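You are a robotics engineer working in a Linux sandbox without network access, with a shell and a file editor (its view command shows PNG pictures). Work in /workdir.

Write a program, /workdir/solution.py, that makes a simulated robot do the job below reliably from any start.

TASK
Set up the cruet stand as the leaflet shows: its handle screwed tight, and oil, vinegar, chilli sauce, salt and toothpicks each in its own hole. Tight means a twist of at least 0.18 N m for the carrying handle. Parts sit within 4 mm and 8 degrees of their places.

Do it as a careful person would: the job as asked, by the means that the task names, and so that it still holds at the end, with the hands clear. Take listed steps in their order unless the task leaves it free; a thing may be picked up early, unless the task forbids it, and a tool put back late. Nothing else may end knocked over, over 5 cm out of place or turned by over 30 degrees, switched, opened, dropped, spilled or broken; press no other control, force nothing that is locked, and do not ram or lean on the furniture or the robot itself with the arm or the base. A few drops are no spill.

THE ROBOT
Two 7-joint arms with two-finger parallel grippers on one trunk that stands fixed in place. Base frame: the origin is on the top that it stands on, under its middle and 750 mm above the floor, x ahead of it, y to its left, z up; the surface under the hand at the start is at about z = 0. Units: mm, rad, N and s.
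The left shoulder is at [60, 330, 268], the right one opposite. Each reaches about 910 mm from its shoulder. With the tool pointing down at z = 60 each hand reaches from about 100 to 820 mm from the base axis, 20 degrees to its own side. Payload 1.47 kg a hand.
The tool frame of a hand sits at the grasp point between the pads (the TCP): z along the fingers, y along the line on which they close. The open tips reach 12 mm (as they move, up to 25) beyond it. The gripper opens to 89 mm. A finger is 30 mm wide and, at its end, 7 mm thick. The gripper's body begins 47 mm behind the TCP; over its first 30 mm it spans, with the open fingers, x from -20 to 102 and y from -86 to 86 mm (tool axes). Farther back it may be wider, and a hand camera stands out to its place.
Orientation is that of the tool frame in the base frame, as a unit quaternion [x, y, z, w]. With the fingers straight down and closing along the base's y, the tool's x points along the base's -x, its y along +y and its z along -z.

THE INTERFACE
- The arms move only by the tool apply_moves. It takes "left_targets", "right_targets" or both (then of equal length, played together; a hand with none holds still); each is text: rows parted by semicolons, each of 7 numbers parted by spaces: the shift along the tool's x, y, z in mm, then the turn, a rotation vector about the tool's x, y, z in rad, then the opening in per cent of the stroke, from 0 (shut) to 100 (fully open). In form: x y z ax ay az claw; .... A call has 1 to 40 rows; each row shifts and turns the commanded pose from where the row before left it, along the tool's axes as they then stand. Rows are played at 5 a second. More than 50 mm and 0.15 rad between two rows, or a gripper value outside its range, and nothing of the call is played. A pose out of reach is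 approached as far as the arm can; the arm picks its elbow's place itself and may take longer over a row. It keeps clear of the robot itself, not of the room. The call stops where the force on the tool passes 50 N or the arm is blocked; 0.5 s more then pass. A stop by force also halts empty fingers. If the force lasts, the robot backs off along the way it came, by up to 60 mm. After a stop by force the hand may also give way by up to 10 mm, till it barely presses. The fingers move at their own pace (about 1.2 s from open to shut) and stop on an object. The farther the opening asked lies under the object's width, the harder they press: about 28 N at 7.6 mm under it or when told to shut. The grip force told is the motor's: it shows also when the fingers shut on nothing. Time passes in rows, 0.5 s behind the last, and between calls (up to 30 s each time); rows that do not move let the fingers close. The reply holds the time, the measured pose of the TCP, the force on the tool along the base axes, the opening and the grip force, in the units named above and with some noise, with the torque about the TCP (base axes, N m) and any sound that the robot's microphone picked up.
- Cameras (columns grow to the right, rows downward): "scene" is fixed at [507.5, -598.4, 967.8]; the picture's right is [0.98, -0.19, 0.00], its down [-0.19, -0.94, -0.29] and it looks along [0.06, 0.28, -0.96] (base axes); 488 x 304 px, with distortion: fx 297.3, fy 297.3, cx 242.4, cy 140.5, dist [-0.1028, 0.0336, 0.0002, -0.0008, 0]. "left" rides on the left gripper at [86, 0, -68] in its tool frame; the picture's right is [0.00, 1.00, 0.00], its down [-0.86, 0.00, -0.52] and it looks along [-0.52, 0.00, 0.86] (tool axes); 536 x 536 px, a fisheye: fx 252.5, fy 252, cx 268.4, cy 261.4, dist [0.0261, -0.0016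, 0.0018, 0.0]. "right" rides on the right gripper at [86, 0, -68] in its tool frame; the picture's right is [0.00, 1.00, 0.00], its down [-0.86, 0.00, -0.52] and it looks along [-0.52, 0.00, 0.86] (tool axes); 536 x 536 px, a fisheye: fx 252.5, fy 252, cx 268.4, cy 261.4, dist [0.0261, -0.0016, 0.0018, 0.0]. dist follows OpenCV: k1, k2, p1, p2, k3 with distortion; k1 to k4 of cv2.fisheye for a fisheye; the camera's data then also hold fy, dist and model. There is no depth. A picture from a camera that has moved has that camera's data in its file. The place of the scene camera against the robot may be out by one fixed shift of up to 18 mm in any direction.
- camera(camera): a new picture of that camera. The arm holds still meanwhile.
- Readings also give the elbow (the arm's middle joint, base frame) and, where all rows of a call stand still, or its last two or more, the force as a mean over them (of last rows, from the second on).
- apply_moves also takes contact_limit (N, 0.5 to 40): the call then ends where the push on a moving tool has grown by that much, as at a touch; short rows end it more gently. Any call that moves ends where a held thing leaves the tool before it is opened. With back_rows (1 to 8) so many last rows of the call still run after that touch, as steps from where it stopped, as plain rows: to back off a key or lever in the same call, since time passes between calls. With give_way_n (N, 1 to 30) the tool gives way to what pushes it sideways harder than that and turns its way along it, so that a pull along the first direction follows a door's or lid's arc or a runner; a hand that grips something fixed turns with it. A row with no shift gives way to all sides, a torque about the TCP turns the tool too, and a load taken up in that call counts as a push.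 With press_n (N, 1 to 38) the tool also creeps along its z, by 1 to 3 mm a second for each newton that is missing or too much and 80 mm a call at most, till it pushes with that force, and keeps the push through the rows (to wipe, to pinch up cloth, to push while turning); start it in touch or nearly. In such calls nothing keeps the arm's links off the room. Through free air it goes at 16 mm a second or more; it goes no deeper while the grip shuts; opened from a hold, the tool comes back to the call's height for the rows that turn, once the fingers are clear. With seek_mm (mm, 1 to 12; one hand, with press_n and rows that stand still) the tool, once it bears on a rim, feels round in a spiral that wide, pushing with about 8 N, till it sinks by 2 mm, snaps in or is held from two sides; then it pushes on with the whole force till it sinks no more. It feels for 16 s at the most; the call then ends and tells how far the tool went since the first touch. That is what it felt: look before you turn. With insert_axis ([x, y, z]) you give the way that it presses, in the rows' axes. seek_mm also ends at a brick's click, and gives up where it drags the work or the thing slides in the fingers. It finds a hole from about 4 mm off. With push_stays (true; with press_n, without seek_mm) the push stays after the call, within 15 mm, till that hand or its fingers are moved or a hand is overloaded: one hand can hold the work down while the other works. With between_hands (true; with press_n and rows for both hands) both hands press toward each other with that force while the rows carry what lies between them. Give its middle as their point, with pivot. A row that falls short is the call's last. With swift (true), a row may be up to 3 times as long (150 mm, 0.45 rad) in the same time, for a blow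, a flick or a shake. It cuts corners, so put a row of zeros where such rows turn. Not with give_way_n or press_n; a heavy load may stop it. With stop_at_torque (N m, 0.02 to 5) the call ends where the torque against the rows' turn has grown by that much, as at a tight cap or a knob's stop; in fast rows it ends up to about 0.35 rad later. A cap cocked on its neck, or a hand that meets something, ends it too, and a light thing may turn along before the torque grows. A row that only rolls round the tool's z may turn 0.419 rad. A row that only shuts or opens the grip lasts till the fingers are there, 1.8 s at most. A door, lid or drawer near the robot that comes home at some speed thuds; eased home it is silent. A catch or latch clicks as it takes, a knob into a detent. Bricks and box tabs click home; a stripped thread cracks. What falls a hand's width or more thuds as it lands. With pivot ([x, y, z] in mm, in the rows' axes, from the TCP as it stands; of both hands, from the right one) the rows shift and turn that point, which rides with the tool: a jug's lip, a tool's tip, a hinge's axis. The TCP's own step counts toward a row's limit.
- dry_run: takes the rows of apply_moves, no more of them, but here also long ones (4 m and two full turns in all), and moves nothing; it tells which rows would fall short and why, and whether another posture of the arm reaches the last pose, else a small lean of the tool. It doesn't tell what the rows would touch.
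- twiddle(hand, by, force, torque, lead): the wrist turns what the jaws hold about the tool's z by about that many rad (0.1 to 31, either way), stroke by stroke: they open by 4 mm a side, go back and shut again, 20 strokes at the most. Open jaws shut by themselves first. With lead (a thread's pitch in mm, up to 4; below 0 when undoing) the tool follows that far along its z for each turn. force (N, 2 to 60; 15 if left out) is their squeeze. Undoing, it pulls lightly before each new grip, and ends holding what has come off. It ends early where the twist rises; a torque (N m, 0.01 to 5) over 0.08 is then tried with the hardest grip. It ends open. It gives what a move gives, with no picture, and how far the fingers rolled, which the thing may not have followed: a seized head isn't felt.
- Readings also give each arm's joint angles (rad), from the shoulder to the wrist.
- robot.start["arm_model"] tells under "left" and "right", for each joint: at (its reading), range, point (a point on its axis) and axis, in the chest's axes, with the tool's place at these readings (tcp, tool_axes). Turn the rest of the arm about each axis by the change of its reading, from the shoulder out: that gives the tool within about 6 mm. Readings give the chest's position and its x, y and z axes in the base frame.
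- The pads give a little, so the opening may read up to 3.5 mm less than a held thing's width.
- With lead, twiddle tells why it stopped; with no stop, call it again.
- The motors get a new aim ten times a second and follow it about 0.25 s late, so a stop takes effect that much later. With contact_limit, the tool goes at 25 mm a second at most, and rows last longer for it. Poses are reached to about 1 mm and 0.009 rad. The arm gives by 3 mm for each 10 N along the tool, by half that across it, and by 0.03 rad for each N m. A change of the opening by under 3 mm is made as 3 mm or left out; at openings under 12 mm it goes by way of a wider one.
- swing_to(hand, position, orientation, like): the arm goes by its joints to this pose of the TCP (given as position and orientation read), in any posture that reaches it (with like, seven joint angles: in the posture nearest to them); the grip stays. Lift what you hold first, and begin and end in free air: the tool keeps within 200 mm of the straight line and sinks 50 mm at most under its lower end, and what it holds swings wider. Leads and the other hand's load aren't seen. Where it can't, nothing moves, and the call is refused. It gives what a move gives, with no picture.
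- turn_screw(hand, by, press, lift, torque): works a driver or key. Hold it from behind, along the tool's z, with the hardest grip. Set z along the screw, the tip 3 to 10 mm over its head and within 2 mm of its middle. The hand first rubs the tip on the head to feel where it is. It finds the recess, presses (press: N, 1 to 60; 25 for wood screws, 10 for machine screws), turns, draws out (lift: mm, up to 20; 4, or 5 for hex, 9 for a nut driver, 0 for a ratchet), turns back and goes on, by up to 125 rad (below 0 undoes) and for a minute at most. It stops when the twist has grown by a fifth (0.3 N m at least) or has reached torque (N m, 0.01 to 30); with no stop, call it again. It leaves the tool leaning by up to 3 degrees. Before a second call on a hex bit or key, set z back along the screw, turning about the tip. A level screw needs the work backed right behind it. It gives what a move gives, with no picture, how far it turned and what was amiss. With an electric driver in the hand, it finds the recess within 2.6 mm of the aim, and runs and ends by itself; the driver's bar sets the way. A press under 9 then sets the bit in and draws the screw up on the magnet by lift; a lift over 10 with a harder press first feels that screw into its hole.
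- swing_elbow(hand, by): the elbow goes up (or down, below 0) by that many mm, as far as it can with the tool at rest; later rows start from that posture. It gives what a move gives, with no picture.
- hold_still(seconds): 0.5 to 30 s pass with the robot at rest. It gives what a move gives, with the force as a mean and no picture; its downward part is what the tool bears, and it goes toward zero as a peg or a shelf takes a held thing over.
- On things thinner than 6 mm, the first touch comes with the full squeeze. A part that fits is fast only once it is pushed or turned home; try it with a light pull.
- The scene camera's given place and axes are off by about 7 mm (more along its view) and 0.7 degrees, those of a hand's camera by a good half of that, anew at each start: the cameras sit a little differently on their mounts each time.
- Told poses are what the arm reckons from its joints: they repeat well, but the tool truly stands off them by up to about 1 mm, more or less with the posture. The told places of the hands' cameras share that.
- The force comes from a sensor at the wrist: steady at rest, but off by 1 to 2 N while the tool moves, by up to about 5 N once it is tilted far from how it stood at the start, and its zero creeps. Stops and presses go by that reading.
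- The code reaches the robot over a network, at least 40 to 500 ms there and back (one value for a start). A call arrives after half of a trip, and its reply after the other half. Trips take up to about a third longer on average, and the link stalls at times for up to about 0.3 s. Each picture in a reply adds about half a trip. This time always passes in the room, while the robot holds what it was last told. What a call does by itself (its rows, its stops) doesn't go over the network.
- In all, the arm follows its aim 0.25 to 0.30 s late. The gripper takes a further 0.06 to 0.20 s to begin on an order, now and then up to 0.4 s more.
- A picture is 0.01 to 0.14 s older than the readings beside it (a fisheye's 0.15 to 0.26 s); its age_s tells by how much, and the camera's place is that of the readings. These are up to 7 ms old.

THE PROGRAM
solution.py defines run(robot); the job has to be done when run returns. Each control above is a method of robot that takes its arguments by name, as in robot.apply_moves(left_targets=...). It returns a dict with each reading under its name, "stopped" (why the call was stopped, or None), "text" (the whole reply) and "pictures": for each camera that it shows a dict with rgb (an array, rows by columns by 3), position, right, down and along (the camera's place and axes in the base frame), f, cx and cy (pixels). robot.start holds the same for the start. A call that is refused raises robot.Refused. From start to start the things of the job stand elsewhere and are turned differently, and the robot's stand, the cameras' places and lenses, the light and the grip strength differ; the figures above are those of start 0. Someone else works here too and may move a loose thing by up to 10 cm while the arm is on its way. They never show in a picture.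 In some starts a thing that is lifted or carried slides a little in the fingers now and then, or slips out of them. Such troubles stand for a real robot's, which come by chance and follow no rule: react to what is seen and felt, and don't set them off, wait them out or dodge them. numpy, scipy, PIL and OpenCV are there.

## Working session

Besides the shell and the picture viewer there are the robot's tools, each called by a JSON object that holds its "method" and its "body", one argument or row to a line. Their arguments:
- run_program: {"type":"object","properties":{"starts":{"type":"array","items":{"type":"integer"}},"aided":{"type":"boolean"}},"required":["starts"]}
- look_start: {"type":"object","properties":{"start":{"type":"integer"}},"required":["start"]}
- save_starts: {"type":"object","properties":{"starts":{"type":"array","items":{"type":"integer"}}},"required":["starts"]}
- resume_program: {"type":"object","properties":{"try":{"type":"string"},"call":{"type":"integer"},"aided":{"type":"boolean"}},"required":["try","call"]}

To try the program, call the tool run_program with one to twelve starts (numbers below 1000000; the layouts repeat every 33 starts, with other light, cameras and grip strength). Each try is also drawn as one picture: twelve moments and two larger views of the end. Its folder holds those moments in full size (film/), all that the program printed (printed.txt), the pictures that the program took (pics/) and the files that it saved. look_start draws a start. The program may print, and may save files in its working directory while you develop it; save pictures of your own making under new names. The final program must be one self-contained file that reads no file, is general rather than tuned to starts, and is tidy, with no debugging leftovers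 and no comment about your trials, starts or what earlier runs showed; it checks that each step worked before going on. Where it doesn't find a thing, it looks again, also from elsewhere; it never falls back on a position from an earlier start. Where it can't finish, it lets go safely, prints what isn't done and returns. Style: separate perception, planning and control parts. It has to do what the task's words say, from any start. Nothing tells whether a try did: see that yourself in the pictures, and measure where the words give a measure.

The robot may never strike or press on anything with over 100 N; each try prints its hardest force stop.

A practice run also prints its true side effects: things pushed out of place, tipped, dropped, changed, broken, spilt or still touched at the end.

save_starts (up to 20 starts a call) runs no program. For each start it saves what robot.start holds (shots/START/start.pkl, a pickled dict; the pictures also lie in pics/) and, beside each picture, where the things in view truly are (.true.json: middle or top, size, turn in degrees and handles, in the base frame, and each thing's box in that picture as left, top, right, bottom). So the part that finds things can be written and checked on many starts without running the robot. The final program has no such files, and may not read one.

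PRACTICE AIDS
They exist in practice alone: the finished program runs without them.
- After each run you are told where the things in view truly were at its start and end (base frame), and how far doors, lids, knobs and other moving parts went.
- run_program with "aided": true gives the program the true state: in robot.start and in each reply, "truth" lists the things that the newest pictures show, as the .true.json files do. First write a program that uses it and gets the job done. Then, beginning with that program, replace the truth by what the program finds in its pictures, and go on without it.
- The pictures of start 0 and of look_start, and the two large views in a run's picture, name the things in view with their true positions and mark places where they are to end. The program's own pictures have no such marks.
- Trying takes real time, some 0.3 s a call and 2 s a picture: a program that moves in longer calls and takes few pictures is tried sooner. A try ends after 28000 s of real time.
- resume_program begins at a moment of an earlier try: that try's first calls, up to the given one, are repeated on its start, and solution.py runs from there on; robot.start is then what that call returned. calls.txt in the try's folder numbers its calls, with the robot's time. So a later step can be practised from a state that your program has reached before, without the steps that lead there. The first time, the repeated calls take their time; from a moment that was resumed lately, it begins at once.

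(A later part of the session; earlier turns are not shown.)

```bash
cd /workdir; ls; wc -l src/*; cat src/10_models.py
```

```text
dev
pics
runs
shots
solution.py
src
start0
tmp
  358 src/10_models.py
  139 src/20_perception.py
  127 src/22_fit.py
  218 src/24_detect.py
  277 src/30_planning.py
  104 src/40_control.py
  230 src/45_worker.py
  116 src/50_job.py
 1569 total
"""Sets up the cruet stand as its leaflet shows: plate onto the base, handle screwed
tight, then oil and vinegar, then toothpicks, salt and chilli sauce into their holes.

The file has five parts: models, perception, planning, control, and the job itself.
Lengths are in mm and angles in rad; a pose is a 4 x 4 matrix in the robot's base frame.
"""
from collections import namedtuple
from functools import partial

import cv2
import numpy as np
from scipy.sparse.csgraph import dijkstra
from scipy.spatial import cKDTree
from scipy.spatial.transform import Rotation

# ======================================================================================
# MODELS: poses, the shapes of the things, the shape and joints of the robot
# ======================================================================================

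X, Y, Z = np.eye(3)


def pose(position=(0, 0, 0), turn=(0, 0, 0)):
    """Pose, or stack of poses, from positions and rotation vectors."""
    position, turn = np.broadcast_arrays(np.asarray(position, float), np.asarray(turn, float))
    result = np.zeros(position.shape[:-1] + (4, 4))
    rotation = Rotation.from_rotvec(turn.reshape(-1, 3).copy()).as_matrix()
    result[..., :3, :3] = rotation.reshape(position.shape[:-1] + (3, 3))
    result[..., :3, 3] = position
    result[..., 3, 3] = 1
    return result


def spin(angle, axis=Z):
    return pose(turn=np.multiply.outer(angle, axis))


def raised(frame, height):
    return pose(np.multiply.outer(height, Z)) @ frame


def inverse(frame):
    return np.linalg.inv(frame)


def place_of(frame):
    return frame[..., :3, 3]


def turn_of(frame):
    flat = Rotation.from_matrix(frame[..., :3, :3].reshape(-1, 3, 3)).as_rotvec()
    return flat.reshape(frame.shape[:-2] + (3,))


def heading(vector):
    return np.arctan2(vector[..., 1], vector[..., 0])


def lean_of(frame):
    """Angle between a frame's z and the vertical."""
    return np.arccos(np.clip(frame[..., 2, 2], -1, 1))


def is_lying(frame):
    return lean_of(frame) > 0.8


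def transform(frame, points):
    return np.asarray(points, float) @ np.swapaxes(frame[..., :3, :3], -1, -2) + frame[..., None, :3, 3]


def length(vectors):
    return np.sqrt(np.sum(np.square(vectors), axis=-1))


def wrapped(angle, period=2 * np.pi):
    return (angle + period / 2) % period - period / 2


def grid(*axes):
    return np.stack(np.meshgrid(*axes, indexing="ij"), -1).reshape(-1, len(axes))


def beads(start, end, radius, spacing):
    """Balls (x, y, z, radius) in a row."""
    count = int(np.ceil(length(np.subtract(end, start)) / spacing)) + 1
    return np.c_[np.linspace(start, end, count), np.full(count, radius)]


SPINS = spin(np.radians(np.arange(0, 360, 15)))


class Shape:
    """A union of boxes and turned parts, with upright bores and printed lines.

    boxes: (low corner, high corner); turned: (x, y, [(z, radius), ...]);
    bores: (x, y, radius, z of the rim); lines: (start, end).
    """

    def __init__(self, boxes=(), turned=(), bores=(), lines=()):
        self.boxes = [np.array(box, float) for box in boxes]
        self.turned = [(np.array([x, y], float), np.array(profile, float)) for x, y, profile in turned]
        self.bores = bores
        self.round = not boxes
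        corners = self.boxes + [np.array([[*(axis - p[:, 1].max()), p[0, 0]], [*(axis + p[:, 1].max()), p[-1, 0]]])
                                for axis, p in self.turned]
        self.low, self.high = np.min(np.vstack(corners), axis=0), np.max(np.vstack(corners), axis=0)
        self.middle = (self.low + self.high) / 2
        self.radius, self.height = self.high[0], self.high[2]
        self._sharp = self._sharp_edges(lines)
        self.balls = self._balls()

    def distance(self, points, reach=60.0):
        """Signed distance of points from the surface, counted up to reach."""
        result = np.full(points.shape[:-1], reach)
        near = np.all((points > self.low - reach) & (points < self.high + reach), axis=-1)
        points = points[near]
        best = np.full(len(points), reach)
        for low, high in self.boxes:
            best = np.minimum(best, self._corner(np.maximum(low - points, points - high)))
        for axis, profile in self.turned:
            out, z = length(points[:, :2] - axis), points[:, 2]
            for (z0, r0), (z1, r1) in zip(profile, profile[1:]):
                if z1 > z0:
                    beyond = np.c_[out - np.interp(z, (z0, z1), (r0, r1)), np.maximum(z0 - z, z - z1)]
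                    best = np.minimum(best, self._corner(beyond))
        for x, y, radius, _ in self.bores:
            best = np.maximum(best, radius - length(points[:, :2] - (x, y)))
        result[near] = best
        return result

    def outline(self, eye):
        """Points and directions of every edge and contour, hidden or not, as seen from eye."""
        pieces = [self._sharp]
        for axis, profile in self.turned:
            toward = eye[:2] - axis
            for (z0, r0), (z1, r1) in zip(profile, profile[1:]):
                if z1 - z0 < 3:
                    continue
                cosine = (r0 + (r1 - r0) / (z1 - z0) * (eye[2] - z0)) / (length(toward) + 1e-6)
                if abs(cosine) < 0.9:
                    for angle in heading(toward) + np.array([-1, 1]) * np.arccos(cosine):
                        out = np.array([np.cos(angle), np.sin(angle)])
                        pieces.append(self._line([*(axis + r0 * out), z0], [*(axis + r1 * out), z1], 4))
        edges = np.vstack(pieces)
        return edges[:, :3], edges[:, 3:]

    @staticmethod
    def _corner(beyond):
        return length(np.maximum(beyond, 0)) + np.minimum(beyond.max(axis=-1), 0)

    @staticmethod
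    def _line(start, end, spacing):
        along = np.subtract(end, start)
        count = max(int(length(along) / spacing), 1)
        steps = (np.arange(count)[:, None] + 0.5) / count
        return np.c_[start + steps * along, np.tile(along / length(along), (count, 1))]

    @staticmethod
    def _circle(x, y, radius, z):
        angle = np.linspace(0, 2 * np.pi, int(6 + 1.4 * radius), endpoint=False)
        cos, sin, zero = np.cos(angle), np.sin(angle), 0 * angle
        return np.c_[x + radius * cos, y + radius * sin, z + zero, -sin, cos, zero]

    def _sharp_edges(self, lines):
        segments = [tuple(np.array(end, float) for end in line) for line in lines]
        for low, high in self.boxes if not lines else ():
            corners = grid(*zip(low, high))
            segments += [(a, b) for a in corners for b in corners if np.sum(b > a) == 1 and np.all(b >= a)]
        pieces = [self._line(a, b, 7) for a, b in segments]
        pieces += [self._circle(*axis, radius, z) for axis, profile in self.turned for z, radius in profile]
        return np.vstack(pieces + [self._circle(*bore) for bore in self.bores])

    def _balls(self):
        """Balls that fill the shape, to check it for collisions while it is carried."""
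        if self.round:
            profile = self.turned[0][1]
            z = np.linspace(self.radius, self.height - 8, 9)
            return np.c_[0 * z, 0 * z, z, np.interp(z, profile[:, 0], profile[:, 1])]
        low, high = self.boxes[0]
        radius = (high[2] - low[2]) / 2
        sheet = grid(*[np.linspace(low[i] + radius, high[i] - radius, count) for i, count in enumerate((11, 7))])
        return np.c_[sheet, np.full((len(sheet), 2), radius)]


TABLE, LEAFLET, BASE, PLATE, HANDLE = "table", "leaflet", "base", "plate", "handle"
OIL, VINEGAR, CHILLI, SALT, TOOTHPICKS = "oil", "vinegar", "chilli sauce", "salt", "toothpicks"
CONDIMENTS = (OIL, VINEGAR, TOOTHPICKS, SALT, CHILLI)  # in the leaflet's order

# The leaflet's plan: where each condiment's hole lies in the plate, and its radius.
HOLES = {OIL: (-52, 24, 23.7), VINEGAR: (52, 24, 23.7), SALT: (-56, -32, 18.2),
         CHILLI: (0, -36, 17.7), TOOTHPICKS: (56, -32, 15.3)}
FLOOR_TOP, WALL_TOP, STUD_TOP = 14.0, 42.0, 74.0
PLATE_THICKNESS, BOSS_TOP = 8.0, 20.0
LEAFLET_LEAN = 0.5

CRUET = Shape(turned=[(0, 0, [(0, 22.3), (23.5, 22.3), (68.5, 22.3), (74, 22.3), (97.5, 8.8), (108, 8.8),
                              (108, 10.8), (123.5, 10.8)])])
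SHAPES = {
    BASE: Shape(boxes=[((-99.5, -60, 0), (99.5, 60, 12)), ((87.5, -55, 12), (99, 55, 41.3)),
                       ((-99, -55, 12), (-87.5, 55, 41.3))],
                turned=[(0, 0, [(12, 8.8), (41, 8.8), (41, 3.4), (73.5, 3.4)]),
                        (-93, 0, [(41.3, 2.1), (49.5, 2.1)]), (93, 0, [(41.3, 2.1), (49.5, 2.1)])]),
    PLATE: Shape(boxes=[((-100, -60, 0), (100, 60, 8))], turned=[(0, 0, [(8, 11.8), (20, 11.8)])],
                 bores=[(*hole, 8) for hole in HOLES.values()] + [(-93, 0, 3.7, 8), (93, 0, 3.7, 8), (0, 0, 5.3, 20)]),
    HANDLE: Shape(turned=[(0, 0, [(0, 13.8), (16.3, 13.8), (16.3, 4.6), (75, 4.6), (81.5, 13.7), (104, 13.7),
                                  (110, 7)])]),
    OIL: CRUET,
    VINEGAR: CRUET,
    CHILLI: Shape(turned=[(0, 0, [(0, 16.4), (28, 16.4), (52, 16.4), (56, 16.4), (74.5, 9), (82, 9), (82, 10.8),
                                  (93.5, 10.8)])]),
    SALT: Shape(turned=[(0, 0, [(0, 17), (39.5, 17), (58, 17), (65.7, 17), (70, 12)])]),
    TOOTHPICKS: Shape(turned=[(0, 0, [(0, 14), (45, 14), (61.5, 14), (71.6, 14), (76, 9)])]),
    LEAFLET: Shape(boxes=[((-210, 0, -5), (210, 299, 0)), ((-150, 40, -110), (150, 170, 0))]),
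}


def lying(name, x, y, direction):
    """Pose of a round thing on its side, with its middle over (x, y) and its top toward direction."""
    shape = SHAPES[name]
    return pose((x, y, shape.radius), direction * Z) @ spin(np.pi / 2, Y) @ pose(-shape.middle)


def middle_of(name, frame):
    return transform(frame, [SHAPES[name].middle])[..., 0, :]


def shift(name, before, after):
    """How far the farthest part of a thing has moved between two poses."""
    points = SHAPES[name].balls[:, :3]
    return length(transform(after, points) - transform(before, points)).max()


FULL_OPENING = 89.0
POINTING_DOWN = spin(np.pi, Y)
CAMERA_MOUNT = pose((86, 0, -68), -0.5435 * Y)


def fingertip(opening):
    """How far the tips reach past the TCP: the fingers swing on 55 mm links."""
    return np.sqrt(55.0 ** 2 - (opening / 2 - 9.0) ** 2) - 30.0


def hand_balls(opening):
    """Balls that fill the gripper, its camera and its fingers, in the tool frame."""
    pad, tip = opening / 2, fingertip(opening)
    finger = [beads((-12, pad + 3.5, tip - 3.7), (12, pad + 3.5, tip - 3.7), 4, 6),
              beads((0, pad + 13, tip - 48), (0, pad + 36, tip - 72), 13, 12)]
    finger += [beads((-10, pad + 6.5, tip - back), (10, pad + 6.5, tip - back), 6.5, 10) for back in (13, 22, 31, 40)]
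    finger = np.vstack(finger)
    return np.vstack([finger, finger * (1, -1, 1, 1),
                      beads((-10, -41, -59), (-10, 41, -59), 13, 14), beads((17, -41, -59), (17, 41, -59), 13, 14),
                      beads((3, -28, -85), (3, 28, -85), 28, 19), beads((3, -22, -115), (3, 22, -115), 33, 22),
                      beads((0, -14, -145), (0, 14, -145), 37, 28), beads((0, -15, -170), (0, 15, -170), 40, 30),
                      beads((-45, 0, -92), (-45, 0, -110), 21, 18), beads((45, 0, -116), (68, 0, -100), 11, 12),
                      [(90, 0, -83, 24)]])


class ArmModel:
    """Joints and bulk of one arm; all methods take stacks of postures."""

    # (link, start, end, radius), from the shoulder of the right arm when it stands straight up.
    CAPSULES = [(0, (0, 0, -268), (0, 0, 0), 50), (2, (0, 78, 0), (0, 78, 120), 52), (2, (0, 40, 135), (0, 0, 135), 50),
                (3, (0, 0, 175), (0, 0, 230), 46), (3, (52, 25, 293), (52, -20, 293), 48),
                (4, (52, -62, 293), (-25, -45, 380), 46), (4, (-25, -10, 380), (-25, 0, 490), 47),
                (5, (-25, -20, 530), (-25, -65, 580), 34), (5, (-25, -62, 610), (-25, -62, 640), 38),
                (6, (-25, 10, 635), (-101, 0, 625), 48), (6, (-101, 0, 660), (-101, 0, 700), 42)]

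    def __init__(self, start, side):
        told = start["arm_model"][side]
        chest = pose(start["chest position"])
        chest[:3, :3] = np.transpose(start["chest axes"])
        self.outward = 1.0 if side == "left" else -1.0
        self.limits = np.array(told["range"], float)
        self.points = transform(chest, told["point"])
        self.axes = np.array(told["axis"]) @ chest[:3, :3].T
        self.axes /= length(self.axes)[:, None]
        self.shoulder = self.points[0].copy()
        tool = pose(told["tcp"])
        tool[:3, :3] = Rotation.from_matrix(np.transpose(told["tool_axes"])).as_matrix()
        upright = self._links(-np.array(told["at"]))
        self.points = transform(upright[:7], self.points[:, None])[:, 0]
        self.axes = np.einsum("jab,jb->ja", upright[:7, :3, :3], self.axes)
        self.upright_tool = upright[7] @ chest @ tool
        self.senses = np.sign(self.axes.sum(axis=1))  # upright, the axes lie along z and y by turns
        rows = [(link, beads(a, b, radius, 35)) for link, a, b, radius in self.CAPSULES]
        self.ball_link = np.concatenate([[link] * len(balls) for link, balls in rows])
        balls = np.vstack([balls for _, balls in rows])
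        self.ball_centres, self.ball_radii = balls[:, :3] * (1, -self.outward, 1) + self.shoulder, balls[:, 3]

    def _links(self, joints):
        steps = pose(turn=joints[..., None] * self.axes)
        steps[..., :3, 3] = self.points - np.einsum("...jab,jb->...ja", steps[..., :3, :3], self.points)
        links = [np.broadcast_to(np.eye(4), joints.shape[:-1] + (4, 4))]
        for joint in range(7):
            links.append(links[-1] @ steps[..., joint, :, :])
        return np.stack(links, axis=-3)

    def tool(self, joints):
        return self._links(joints)[..., 7, :, :] @ self.upright_tool

    def centres(self, joints):
        """Centres of the balls that fill the arm."""
        links = self._links(joints)[..., self.ball_link, :, :]
        return np.einsum("...kab,kb->...ka", links[..., :3, :3], self.ball_centres) + place_of(links)

    def solve(self, targets, joints, rounds=40):
        """Postures near the given ones that reach the targets, and whether they do."""
        scale = 300.0
        joints = np.array(np.broadcast_to(joints, targets.shape[:-2] + (7,)))
        for _ in range(rounds):
            links = self._links(joints)
            tool = links[..., 7, :, :] @ self.upright_tool
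            error = np.concatenate([(place_of(targets) - place_of(tool)) / scale, turn_of(targets @ inverse(tool))], -1)
            reached = length(error) < 2e-3
            if reached.all():
                break
            axes = np.einsum("...jab,jb->...ja", links[..., :7, :3, :3], self.axes)
            points = np.einsum("...jab,jb->...ja", links[..., :7, :3, :3], self.points) + links[..., :7, :3, 3]
            slope = np.concatenate([np.cross(axes, place_of(tool)[..., None, :] - points) / scale, axes], -1)
            gram = np.swapaxes(slope, -1, -2) @ slope + 2e-3 * np.eye(6)
            step = (slope @ np.linalg.solve(gram, error[..., None]))[..., 0]
            joints += step / np.maximum(1, length(step) / 0.6)[..., None]
        return joints, reached

    def slack(self, joints):
        """Distance of the tightest joint from its end."""
        return np.minimum(joints - self.limits[:, 0], self.limits[:, 1] - joints).min(axis=-1)

    @staticmethod
    def awkwardness(joints):
        """Grows toward a stretched elbow, a straight wrist and a far twisted forearm."""
        return 8 * np.exp((0.5 - joints[..., 3]) / 0.2) + 5 * np.exp(-np.abs(joints[..., 5]) / 0.25) \
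            + 0.3 * joints[..., 4] ** 2

    def guesses(self, targets):
        """Rough postures for each target, with the elbow swung round and the shoulder either way."""
        wrist = place_of(targets) - 200 * targets[:, :3, 2] - self.shoulder
        joints = np.tile([0, -0.2, 0, 2.0, 0, 0, 0], (len(targets), 1))
        joints[:, 0] = self.senses[0] * heading(wrist)
        joints = self.solve(targets, self._aimed(joints, targets), 6)[0]
        swivels = np.linspace(-1.4, 1.4, 9)[:, None] * (wrist / length(wrist)[:, None])[:, None]
        shoulder = self._angles(pose(turn=swivels) @ self._links(joints)[:, None, 3], 0)
        shoulder = np.concatenate([shoulder, wrapped(shoulder * (1, -1, 1) + (np.pi, 0, np.pi))], axis=1)
        joints = np.repeat(joints[:, None], shoulder.shape[1], axis=1)
        joints[..., :3] = shoulder
        return self._aimed(joints, targets[:, None])

    def _aimed(self, joints, targets):
        """The postures with the wrist set so that the tool is turned like the targets."""
        forearm = self._links(joints)[..., 4, :, :]
        return np.concatenate([joints[..., :4], self._angles(inverse(forearm) @ targets @ inverse(self.upright_tool), 4)], -1)

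    def _angles(self, frame, first):
        """Angles by which three joints in a row give a frame's turn."""
        senses = self.senses[first:first + 3]
        bend = senses[1] * frame[..., :2, 2], -senses[1] * frame[..., 2, :2]
        return np.stack([senses[0] * heading(bend[0]), lean_of(frame), -senses[2] * heading(bend[1])], axis=-1)
```

```bash
cd /workdir; cat src/20_perception.py src/22_fit.py
```

```text
# ======================================================================================
# PERCEPTION: from pictures to the poses of things
# ======================================================================================

def edge_field(light, faint):
    """Edges as (cos, sin) of twice their normal's angle; faint ones count for less."""
    shade = np.log(light + 0.01)
    across, down = (cv2.Sobel(shade, -1, *order, scale=1 / 8) for order in ((1, 0), (0, 1)))
    doubled = np.dstack([np.sum(across ** 2 - down ** 2, axis=2), np.sum(2 * across * down, axis=2)])
    return doubled / (length(doubled) + faint)[..., None]


class View:
    """One picture with its camera. Pixels that show the robot itself are left out."""

    def __init__(self, picture, robot_balls, mount_error=np.eye(4)):
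        self.told = pose(picture["position"])
        axes = np.transpose([picture["right"], picture["down"], picture["along"]])
        self.told[:3, :3] = Rotation.from_matrix(axes).as_matrix()
        self.frame = self.told @ mount_error
        self.fisheye = picture.get("model") == "fisheye"
        self.distortion = picture["dist"]
        self.focal = np.array([picture["f"], picture["fy"]])
        self.centre = np.array([picture["cx"], picture["cy"]])
        self.light = (np.asarray(picture["rgb"], np.float32) / 255) ** 2.2
        self.smooth = cv2.GaussianBlur(self.light, (0, 0), 0.6)
        self.usable = self._usable(robot_balls)
        self._edge_maps = {}

    @property
    def eye(self):
        return place_of(self.frame)

    def _image_radius(self, angle):
        k = self.distortion
        if self.fisheye:
            return angle * np.polyval([k[3], k[2], k[1], k[0], 1], angle ** 2)
        slope = np.tan(np.minimum(angle, 1.1))
        return slope * np.polyval([k[4], k[1], k[0], 1], slope ** 2)

    def _usable(self, balls):
        rows, columns = self.light.shape[:2]
        flat = (grid(np.arange(0.5, rows, 2), np.arange(0.5, columns, 2))[:, ::-1] - self.centre) / self.focal
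        angles = np.linspace(0, 1.5 if self.fisheye else 1.1, 100)
        angle = np.interp(length(flat), self._image_radius(angles), angles)
        rays = np.c_[flat * (np.sin(angle) / (length(flat) + 1e-9))[:, None], np.cos(angle)].astype(np.float32)
        centres = transform(inverse(self.frame), balls[:, :3])
        distance = length(centres)
        free = angle < 1.08
        for centre, far, radius in zip(centres, distance, balls[:, 3] + 2 + 0.01 * distance):
            if far > 1.3 * radius and centre[2] > 0:
                free &= rays @ centre.astype(np.float32) < np.sqrt(far ** 2 - radius ** 2)
        free = free.reshape((rows + 1) // 2, -1).astype(np.uint8)
        free[[0, 1, -2, -1]] = free[:, [0, 1, -2, -1]] = 0
        return cv2.resize(free, (columns, rows), interpolation=cv2.INTER_NEAREST)

    def pixels(self, points, frame=None):
        frame = self.frame if frame is None else frame
        local = (points - place_of(frame)) @ frame[:3, :3]
        aside = length(local[..., :2]) + 1e-9
        scale = self._image_radius(np.minimum(np.arctan2(aside, local[..., 2]), 1.6)) / aside
        return self.centre + self.focal * local[..., :2] * scale[..., None]

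    def read(self, image, pixels, smooth=cv2.INTER_LINEAR):
        """Values of an image at pixels given in any array shape; zero outside."""
        flat = pixels.reshape(-1, 2).astype(np.float32)
        padded = np.pad(flat, ((0, 1024 - len(flat) % 1024), (0, 0))).reshape(-1, 1024, 2)
        values = cv2.remap(image, padded, None, smooth).reshape((-1,) + image.shape[2:])
        return values[:len(flat)].reshape(pixels.shape[:-1] + image.shape[2:])

    def edge_map(self, tolerance):
        """The picture's edge field, spread over a tolerance in pixels."""
        if tolerance not in self._edge_maps:
            field = edge_field(self.smooth, 0.015) * self.usable[..., None]
            self._edge_maps[tolerance] = cv2.GaussianBlur(field, (0, 0), tolerance)
        return self._edge_maps[tolerance]

    def shows(self, pixels):
        return self.read(self.usable, pixels, cv2.INTER_NEAREST) > 0


# How dark the leaflet and the table round it are, in 20 mm squares.
INK, LEAFLET_PRINT = " .:-=+*#%", ["%.:---:----..:::.....:%",
                                    "%.   .:...:....::...::%",
                                    "%    ..   .:. .::.:.:.%",
                                    "%            .. . =...%",
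                                    "% --   +*+:  ..  .*--.%",
                                    "% #%#+.**#+.===:.=*+=.%",
                                    "%  :+: :=*=.=+++:=*++:%",
                                    "%        .   :=-..:=:.%",
                                    "%.       ..   :::.::..%",
                                    "%        #-.  :--==--.%",
                                    "%  :    -#=+: +%%%%%%-%",
                                    "% :+-. +*%##+.+%%%%%%-%",
                                    "% =++- +#%%#%-+#%%%%%-%",
                                    "%  :=:  .=#%+ =**####-%",
                                    "%         .-....:::::-%",
                                    "%%%%%%%%%%%%%%%%%%%%%%%"]


def search(score, guesses, steps, keep=12, rounds=3):
    """The best of the guesses after they have been refined on ever finer grids, and its score."""
    offsets = grid(*[np.array([-0.5, 0, 0.5]) * step if step else [0] for step in steps])
    for refinement in range(rounds + 1):
        scores = np.concatenate([score(part) for part in np.array_split(guesses, len(guesses) // 2000 + 1)])
        best = np.argsort(-scores)[:keep]
        if refinement == rounds:
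            return guesses[best[0]], scores[best[0]]
        guesses = (guesses[best, None] + offsets / 2 ** refinement).reshape(-1, len(steps))


def find_leaflet(views):
    """Pose of the leaflet's board, by correlation with its print; None if it isn't seen."""
    paper = -np.array([INK.index(mark) for row in LEAFLET_PRINT for mark in row], float)
    squares = np.c_[grid(np.arange(290, -11, -20), np.arange(-220, 221, 20))[:, ::-1], 0 * paper]
    blues = [cv2.GaussianBlur(np.sqrt(view.light[..., 2]), (0, 0), 5 if view.fisheye else 2.5) for view in views]

    def boards(guesses):
        return pose(guesses * (1, 1, 0), guesses * Z) @ pose(2 * Z, (np.pi / 2 - LEAFLET_LEAN) * X)

    def score(guesses):
        frames, total = boards(guesses), 0
        for view, blue in zip(views, blues):
            facing = np.sum((view.eye - place_of(frames)) * frames[:, :3, 2], axis=1) > 60
            pixels = view.pixels(transform(frames[facing], squares))
            seen, value = view.shows(pixels), view.read(blue, pixels)
            count = seen.sum(axis=1) + 1e-6
            a, b = [seen * (v - (np.sum(seen * v, axis=1) / count)[:, None]) for v in (value, paper)]
            match = np.zeros(len(frames))
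            match[facing] = count * np.maximum(np.sum(a * b, axis=1) / (length(a) * length(b) + 1e-6), 0) ** 4
            total = total + match
        return total

    steps = (25, 25, np.pi / 18)
    guesses = grid(np.arange(100, 650, steps[0]), np.arange(-450, 451, steps[1]), np.arange(-np.pi, np.pi, steps[2]))
    best, evidence = search(score, guesses, steps, keep=30, rounds=4)
    return boards(best) if evidence > 50 else None


# A pose that is roughly known: it may be off by spread (3 shifts, 3 turns) in the anchor's axes.
Guess = namedtuple("Guess", "frame anchor spread")
Sighting = namedtuple("Sighting", "frame support points")


def resting(name, frame, spread=10.0):
    return Guess(frame, pose(middle_of(name, frame)), (spread, spread, 0.5, 0.002, 0.002, spread / 60))


def pinched(frame, tool):
    """Between the pads a thing can slide and swivel, but hardly move across them."""
    return Guess(frame, tool @ pose(12 * Z), (3, 0.4, 3, 0.006, 0.07, 0.08))


def varied(guess, change):
    return guess.anchor @ pose(change[..., :3], change[..., 3:]) @ inverse(guess.anchor) @ guess.frame


def visible_outline(view, name, things):
    """The edges of a thing that the view shows, in the thing's own frame."""
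    frame = things[name]
    local, along = SHAPES[name].outline(transform(inverse(frame), [view.eye])[0])
    points = transform(frame, local)
    sight = view.eye - points
    sight /= length(sight)[:, None]
    keep = view.shows(view.pixels(points)) & (np.abs(np.sum(along @ frame[:3, :3].T * sight, axis=1)) < 0.9)
    rays = points[keep, None] + sight[keep, None] * np.r_[1:16:1.5, 16:200:4][:, None]
    hidden = np.zeros(len(rays), bool)
    for other, other_frame in things.items():
        hidden |= np.any(SHAPES[other].distance(transform(inverse(other_frame), rays), reach=0.0) < -0.3, axis=1)
    return local[keep][~hidden], along[keep][~hidden]


def edge_normals(view, points, along, camera=None):
    pixels = view.pixels(points, camera)
    tangent = view.pixels(points + 0.5 * along, camera) - pixels
    return pixels, tangent[..., ::-1] * (-1, 1) / (length(tangent)[..., None] + 1e-9)


def edge_offsets(view, pixels, normals, reach):
    """How far along its normal the picture's edge lies from each pixel; nan where there is none."""
    steps = np.arange(-reach - 1.5, reach + 1.51, 0.5)
    line = pixels[:, None] + steps[:, None] * normals[:, None]
    beside = (normals[:, ::-1] * (1, -1))[:, None]
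    profile = sum(view.read(view.smooth, line + side * beside, cv2.INTER_CUBIC) for side in (-1, 0, 1)) / 3
    slope = length(profile[:, 2:] - profile[:, :-2])
    before, here, after, steps = slope[:, :-2], slope[:, 1:-1], slope[:, 2:], steps[2:-2]
    peaks = (here >= after) & (here > before) & (here > 0.04 * length(profile[:, 2:-2]) + 0.002)
    peaks &= view.shows(line[:, 2:-2])
    best = np.arange(len(pixels)), np.argmax(here * peaks * np.exp(-(steps / reach) ** 2), axis=1)
    between = 0.25 * (before - after)[best] / ((before - 2 * here + after)[best] - 1e-9)
    return np.where(peaks[best], steps[best[1]] + between, np.nan)


def fit(views, guesses, things, reaches=(6, 6, 4, 4, 3, 2, 2), mount_spread=(1e-3,) * 3 + (1e-5,) * 3):
    """Moves the guessed things until their edges lie on those in the pictures.

    With a mount_spread the camera's seat on the hand is fitted too. Returns a Sighting
    for each thing, and the camera's correction.
    """
    names = list(guesses)
    state = np.zeros((len(names) + 1, 6))
    prior = 1 / np.square(np.concatenate([guesses[name].spread for name in names] + [mount_spread]))

    def moved():
        return {name: varied(guess, change) for (name, guess), change in zip(guesses.items(), state)}

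    def leverage(frame, points, pull):
        return np.c_[pull @ frame[:3, :3], np.cross(points - place_of(frame), pull) @ frame[:3, :3]]

    for stage, reach in enumerate(reaches):
        frames = moved()
        if stage in (0, len(reaches) - 2):
            outlines = [(view, index, *visible_outline(view, name, things | frames))
                        for view in views for index, name in enumerate(names)]
        stiffness, force = np.diag(prior), -prior * state.ravel()
        hits, counts = np.zeros((2, len(names)))
        for view, index, local, along in outlines:
            if len(local) < 10:
                continue
            frame, camera = frames[names[index]], view.frame @ pose(*state[-1].reshape(2, 3))
            points = transform(frame, local)
            pixels, normals = edge_normals(view, points, along @ frame[:3, :3].T, camera)
            offset = np.nan_to_num(edge_offsets(view, pixels, normals, reach), nan=1e3)
            pull = np.sum((view.pixels(points + np.eye(3)[:, None], camera) - pixels) * normals, axis=-1).T
            slope = np.c_[leverage(guesses[names[index]].anchor, points, pull), -leverage(camera, points, pull)]
            weight = 0.5 / (1 + (offset / (0.4 * reach)) ** 2) ** 2
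            columns = np.r_[6 * index:6 * index + 6, -6:0]
            stiffness[np.ix_(columns, columns)] += slope.T @ (weight[:, None] * slope)
            force[columns] += slope.T @ (weight * offset)
            hits[index] += np.sum(np.abs(offset) < 1)
            counts[index] += len(offset)
        state += np.linalg.solve(stiffness, force).reshape(-1, 6)
    sightings = {name: Sighting(frame, hit / max(count, 1), count)
                 for (name, frame), hit, count in zip(moved().items(), hits, counts)}
    return sightings, pose(*state[-1].reshape(2, 3))


def hunt(views, name, guess, things):
    """The pose whose outline matches best, in a wide range round a guess."""
    random = np.random.default_rng(0)
    spread = 2.5 * np.array(guess.spread)
    changes = random.uniform(-1.5, 1.5, (1500, 6)) * spread
    outlines = [[part[::len(part) // 90 + 1] for part in visible_outline(view, name, things | {name: guess.frame})]
                for view in views]
    for stage, tolerance in enumerate((4, 4, 2.5, 2.5, 1.5, 1.5)):
        frames, score = varied(guess, changes), 0
        for view, (local, along) in zip(views, outlines):
            pixels, normals = edge_normals(view, transform(frames, local), along @ np.swapaxes(frames[:, :3, :3], 1, 2))
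            doubled = np.stack([normals[..., 0] ** 2 - normals[..., 1] ** 2, 2 * np.prod(normals, axis=-1)], axis=-1)
            score = score + np.sum(view.read(view.edge_map(tolerance), pixels) * doubled, axis=(1, 2))
        best = changes[np.argsort(-score)[:15]]
        changes = np.vstack([best, np.repeat(best, 25, axis=0) + random.normal(size=(375, 6)) * spread * 0.25 * 0.6 ** stage])
    return varied(guess, best[0])


def track(views, name, guess, things):
    """Sighting of a thing near a guess, with a wider search if it isn't right there."""
    sighting = fit(views, {name: guess}, things)[0][name]
    if sighting.support < 0.65 and sighting.points >= 25:
        found = guess._replace(frame=hunt(views, name, guess, things))
        other = fit(views, {name: found}, things, (4, 4, 3, 2, 2))[0][name]
        if other.support * other.points > 1.15 * sighting.support * sighting.points:
            return other
    return sighting
```

```bash
cd /workdir; cat src/24_detect.py
```

```text
# Colours as (hue, blueness, brightness), each taken against the table's: mean and spread.
COLOURS = {"table": ((-0.02, 0.0, 0.0), (0.14, 0.4, 0.9)), "light wood": ((-0.22, 0.15, 0.7), (0.09, 0.25, 0.55)),
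           "dark wood": ((0.35, 0.5, -1.1), (0.17, 0.25, 0.9)), "pale": ((-0.06, 0.72, 0.2), (0.14, 0.27, 1.0)),
           "green": ((-1.45, -1.0, -1.4), (0.45, 0.7, 0.7)), "maroon": ((1.35, 1.25, -1.9), (0.5, 0.65, 0.7)),
           "red": ((1.8, 0.25, -1.6), (0.6, 0.38, 0.6)), "yellow": ((-0.75, -1.35, -0.9), (0.35, 0.6, 0.7))}
# The colour of each thing; of a round one between two heights.
PAINT = {BASE: [("dark wood", 0, 0)], PLATE: [("light wood", 0, 0)], OIL: [("green", 55, 118)],
         VINEGAR: [("maroon", 55, 118)], CHILLI: [("red", 42, 88)], TOOTHPICKS: [("yellow", 8, 70)],
         SALT: [("pale", 10, 62)], HANDLE: [("pale", 6, 60), ("dark wood", 82, 102)]}


def tones(light):
    red, green, blue = np.moveaxis(np.log(light + 0.004), -1, 0)
    return np.stack([red - green + 0.62 * (blue - green), blue - green, (red + green + blue) / 3], axis=-1)


def table_tone(views, spots):
    """The usual tone at these spots of the table, which tells the light and the camera's cast."""
    pixels = [view.pixels(spots) for view in views]
    return np.median(np.vstack([tones(view.read(view.smooth, p)[view.shows(p)]) for view, p in zip(views, pixels)]), axis=0)


def colour_odds(light, table):
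    """For each pixel, how likely it is to be of each of the COLOURS."""
    means, spreads = np.moveaxis(np.array(list(COLOURS.values()), np.float32), 1, 0)
    misfit = np.sum(((tones(light) - table.astype(np.float32))[..., None, :] - means) ** 2 / spreads ** 2, axis=-1)
    odds = (1 + misfit / 6) ** -4.5 / np.prod(spreads, axis=1)
    return odds / (odds.sum(axis=-1, keepdims=True) + 0.01)


def paint_points(name):
    """Points in a thing, and the number of the colour that should be seen toward each."""
    shape = SHAPES[name]
    if shape.round:
        rows = [(0, 0, z, list(COLOURS).index(colour)) for colour, *span in PAINT[name] for z in np.linspace(*span, 6)]
    else:
        top = shape.boxes[0][1, 2]
        sheet = grid(np.arange(-84, 85, 12), np.arange(-48, 49, 12), [top - 3], [list(COLOURS).index(PAINT[name][0][0])])
        rows = sheet[shape.distance(sheet[:, :3]) < -2.5] + (0, 0, 3, 0)
    return np.array(rows)[:, :3], np.array(rows)[:, 3].astype(int)


def colour_match(views, name, frame, table):
    """Share of a thing's places in the pictures that have its colour."""
    points, colours = paint_points(name)
    odds = []
    for view in views:
        pixels = view.pixels(transform(frame, points))
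        seen = colour_odds(view.read(view.smooth, pixels), table)[np.arange(len(colours)), colours]
        odds += list(seen[view.shows(pixels)])
    return np.mean(odds) if odds else 0.0


class TopView:
    """Edges and colours in level slices of the room, averaged over several views."""

    CELL, CELLS = 2.5, 400

    def __init__(self, views, middle, table):
        self.views, self.table = views, table
        self.corner = np.array(middle[:2]) - self.CELL * self.CELLS / 2
        self.places = self.corner + self.CELL * grid(range(self.CELLS), range(self.CELLS)).reshape(self.CELLS, -1, 2)
        self._odds = [colour_odds(view.smooth, table) for view in views]
        self._slices = {}

    def slice(self, height):
        if height not in self._slices:
            total, count = 0, 0.7
            for view, odds in zip(self.views, self._odds):
                pixels = view.pixels(np.dstack([self.places, np.full(self.places.shape[:2], height)]))
                seen = cv2.erode(view.shows(pixels).astype(np.uint8), np.ones((3, 3)))[..., None]
                edges = cv2.GaussianBlur(edge_field(view.read(view.smooth, pixels), 0.04), (0, 0), 1.0)
                colours = [view.read(np.ascontiguousarray(part), pixels) for part in np.split(odds, 2, axis=2)]
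                total, count = total + np.dstack([edges, *colours]) * seen, count + seen
            self._slices[height] = np.ascontiguousarray(np.moveaxis(total / count, 2, 0), np.float32)
        return self._slices[height]

    def scores(self, name, frame):
        """How well the thing would match at each place, if it were shifted there from this pose."""
        shape = SHAPES[name]
        local, along = shape.outline(transform(inverse(frame), [1e5 * Z])[0])
        edges, along = transform(frame, local), along @ frame[:3, :3].T
        paints, colours = paint_points(name)
        paints = transform(frame, paints)
        if not shape.round:
            levels, band = np.unique([round(frame[2, 3] + high[2]) for _, high in shape.boxes]), 2
        elif is_lying(frame):
            levels, band = np.round(paints[:1, 2]), 4
        else:
            levels, band = np.arange(20, 190, 25), 7
        keep = (np.abs(edges[:, 2, None] - levels).min(axis=1) < band) & (np.abs(along[:, 2]) < 0.5)
        edges, along = edges[keep], along[keep]
        round_it = paints + (shape.radius + 18) * SPINS[::4, None, :3, 0] * shape.round
        marks = [(edges, 0, 2 * (along[:, 0] ** 2 - along[:, 1] ** 2)), (edges, 1, -4 * along[:, 0] * along[:, 1]),
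                 (paints, 2 + colours, 1.0), (round_it, 2 + colours, -0.5 * shape.round)]
        kernels = np.zeros((len(levels), 2 + len(COLOURS), 101, 101), np.float32)
        for points, channel, weight in marks:
            level = np.abs(points[..., 2, None] - levels).argmin(axis=-1)
            cell = np.round(points[..., :2] / self.CELL).astype(int) + 50
            np.add.at(kernels, (level, channel, cell[..., 0], cell[..., 1]), weight / level.size)
        return sum(cv2.filter2D(self.slice(levels[level])[channel], -1, kernels[level, channel], borderType=cv2.BORDER_CONSTANT)
                   for level, channel in zip(*np.nonzero(kernels.any(axis=(2, 3)))))

    def candidates(self, name, frames, free, count=3):
        """The best places for a thing, each with the best of the given poses."""
        scores = np.array([self.scores(name, frame) for frame in frames])
        best = np.where(free, scores.max(axis=0), -np.inf)
        for _ in range(count):
            cell = np.unravel_index(np.argmax(best), best.shape)
            yield pose((*self.places[cell], 0)) @ frames[np.argmax(scores[:, cell[0], cell[1]])]
            best[length(self.places - self.places[cell]) < 30] = -np.inf


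class Tracker:
    """Keeps the poses of the things up to date from the pictures of the working hand."""

    def __init__(self):
        self.things = {}
        self.assembled = [BASE]
        self.table = None
        self.mount_error = np.eye(4)

    @property
    def stand(self):
        """The part by which the stand is seen best."""
        return PLATE if PLATE in self.assembled else BASE

    def loose(self):
        return [name for name in (PLATE, OIL, VINEGAR, CHILLI, TOOTHPICKS, HANDLE, SALT) if name not in self.assembled]

    def before_leaflet(self, along, ahead):
        """Places on the table, measured from the middle of the leaflet's lower edge."""
        leaflet = self.things[LEAFLET]
        foot = pose(place_of(leaflet) * (1, 1, 0), heading(leaflet[:3, 0]) * Z)
        return transform(foot, grid(along, np.negative(ahead), [0]))

    def update(self, name, frame):
        if name == self.stand and name in self.things:
            change = frame @ inverse(self.things[name])
            self.things.update({part: change @ self.things[part] for part in self.assembled})
        self.things[name] = frame

    def confirm(self, views, name, guess, by_colour=False):
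        """Updates a thing's pose if the pictures show it near the guess, and tells whether they do."""
        sighting = track(views, name, guess, self.things)
        seen = sighting.points >= 25 and sighting.support > 0.45
        if seen and by_colour:
            seen = colour_match(views, name, sighting.frame, self.table) > 0.2
        if seen:
            self.update(name, sighting.frame)
        return seen

    def sits_in_place(self, views, name):
        """Whether an assembled part is seen on its seat. Its depth and lean are measured too."""
        seat = self.things[name]
        guess = Guess(seat, pose(middle_of(name, seat)), (2, 2, 3, 0.04, 0.04, 1e-3))
        seen = fit(views, {name: guess}, self.things, (5, 5, 4, 3, 2, 2))[0][name]
        offset = length(middle_of(name, seen.frame) - middle_of(name, seat))
        return seen.points >= 25 and seen.support > 0.45 and offset < 4 and lean_of(seen.frame) < np.radians(8)

    def is_gone(self, view, name):
        """Whether a thing should be in plain view but isn't there."""
        if length(middle_of(name, self.things[name]) - view.eye) > 400:
            return False
        sighting = fit([view], {name: resting(name, self.things[name], 3)}, self.things, (3, 2, 2))[0][name]
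        return sighting.points >= 70 and sighting.support < 0.3

    def calibrate(self, views, frames):
        """Finds how the camera really sits on the hand, from things seen from several sides."""
        guesses = {name: resting(name, frame) for name, frame in frames.items()}
        sightings, correction = fit(views, guesses, self.things, (8, 8, 8, 6, 6, 4, 4, 3, 2, 2), (4, 4, 7) + (0.01,) * 3)
        self.mount_error = self.mount_error @ correction
        for view in views:
            view.frame = view.told @ self.mount_error
        return sightings

    def find_all(self, views, held=None):
        """Looks for the stand and every loose thing; returns the names of those not found."""
        leaflet = find_leaflet(views)
        if leaflet is not None:
            self.things[LEAFLET] = leaflet
        first = self.table is None
        if first:
            self.table = table_tone(views, self.before_leaflet(range(-250, 251, 10), range(30, 380, 10)))
        top = TopView(views, self.before_leaflet([0], [230])[0], self.table)
        if first:
            self.calibrate(views, {name: next(top.candidates(name, [np.eye(4)], self._free(top))) for name in CONDIMENTS})
        wanted = [name for name in [self.stand] + self.loose() if name != held]
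        astray = [name for name in wanted
                  if name not in self.things or not self.confirm(views, name, resting(name, self.things[name], 3), True)]
        for name in astray:
            if name != self.stand:
                self.things.pop(name, None)
        return [name for name in astray if not self._find(top, name)]

    def _free(self, top, ignore=()):
        """Where on the table there is room for the middle of another thing."""
        points = np.dstack([top.places, np.full(top.places.shape[:2], 6.0)])
        free = np.ones(points.shape[:2], bool)
        for name, frame in self.things.items():
            local = transform(inverse(frame), points)
            if name == LEAFLET:
                free &= (np.abs(local[..., 0]) > 215) | (local[..., 2] > 0)
            elif name not in ignore:
                free &= SHAPES[name].distance(local, 10.0) > 5
        return free

    def _find(self, top, name):
        if SHAPES[name].round:
            attitudes = [[np.eye(4)], [lying(name, 0, 0, direction) for direction in np.radians(range(0, 360, 10))]]
        else:
            height = WALL_TOP if name == self.stand == PLATE else 0
            attitudes = [pose(height * Z, np.outer(np.radians(range(0, 360 if name == PLATE else 180, 5)), Z))]
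        free = self._free(top, self.assembled if name == self.stand else ())
        return any(self.confirm(top.views, name, resting(name, frame, 6), True)
                   for frames in attitudes[::-1 if name == HANDLE else 1] for frame in top.candidates(name, frames, free))
```

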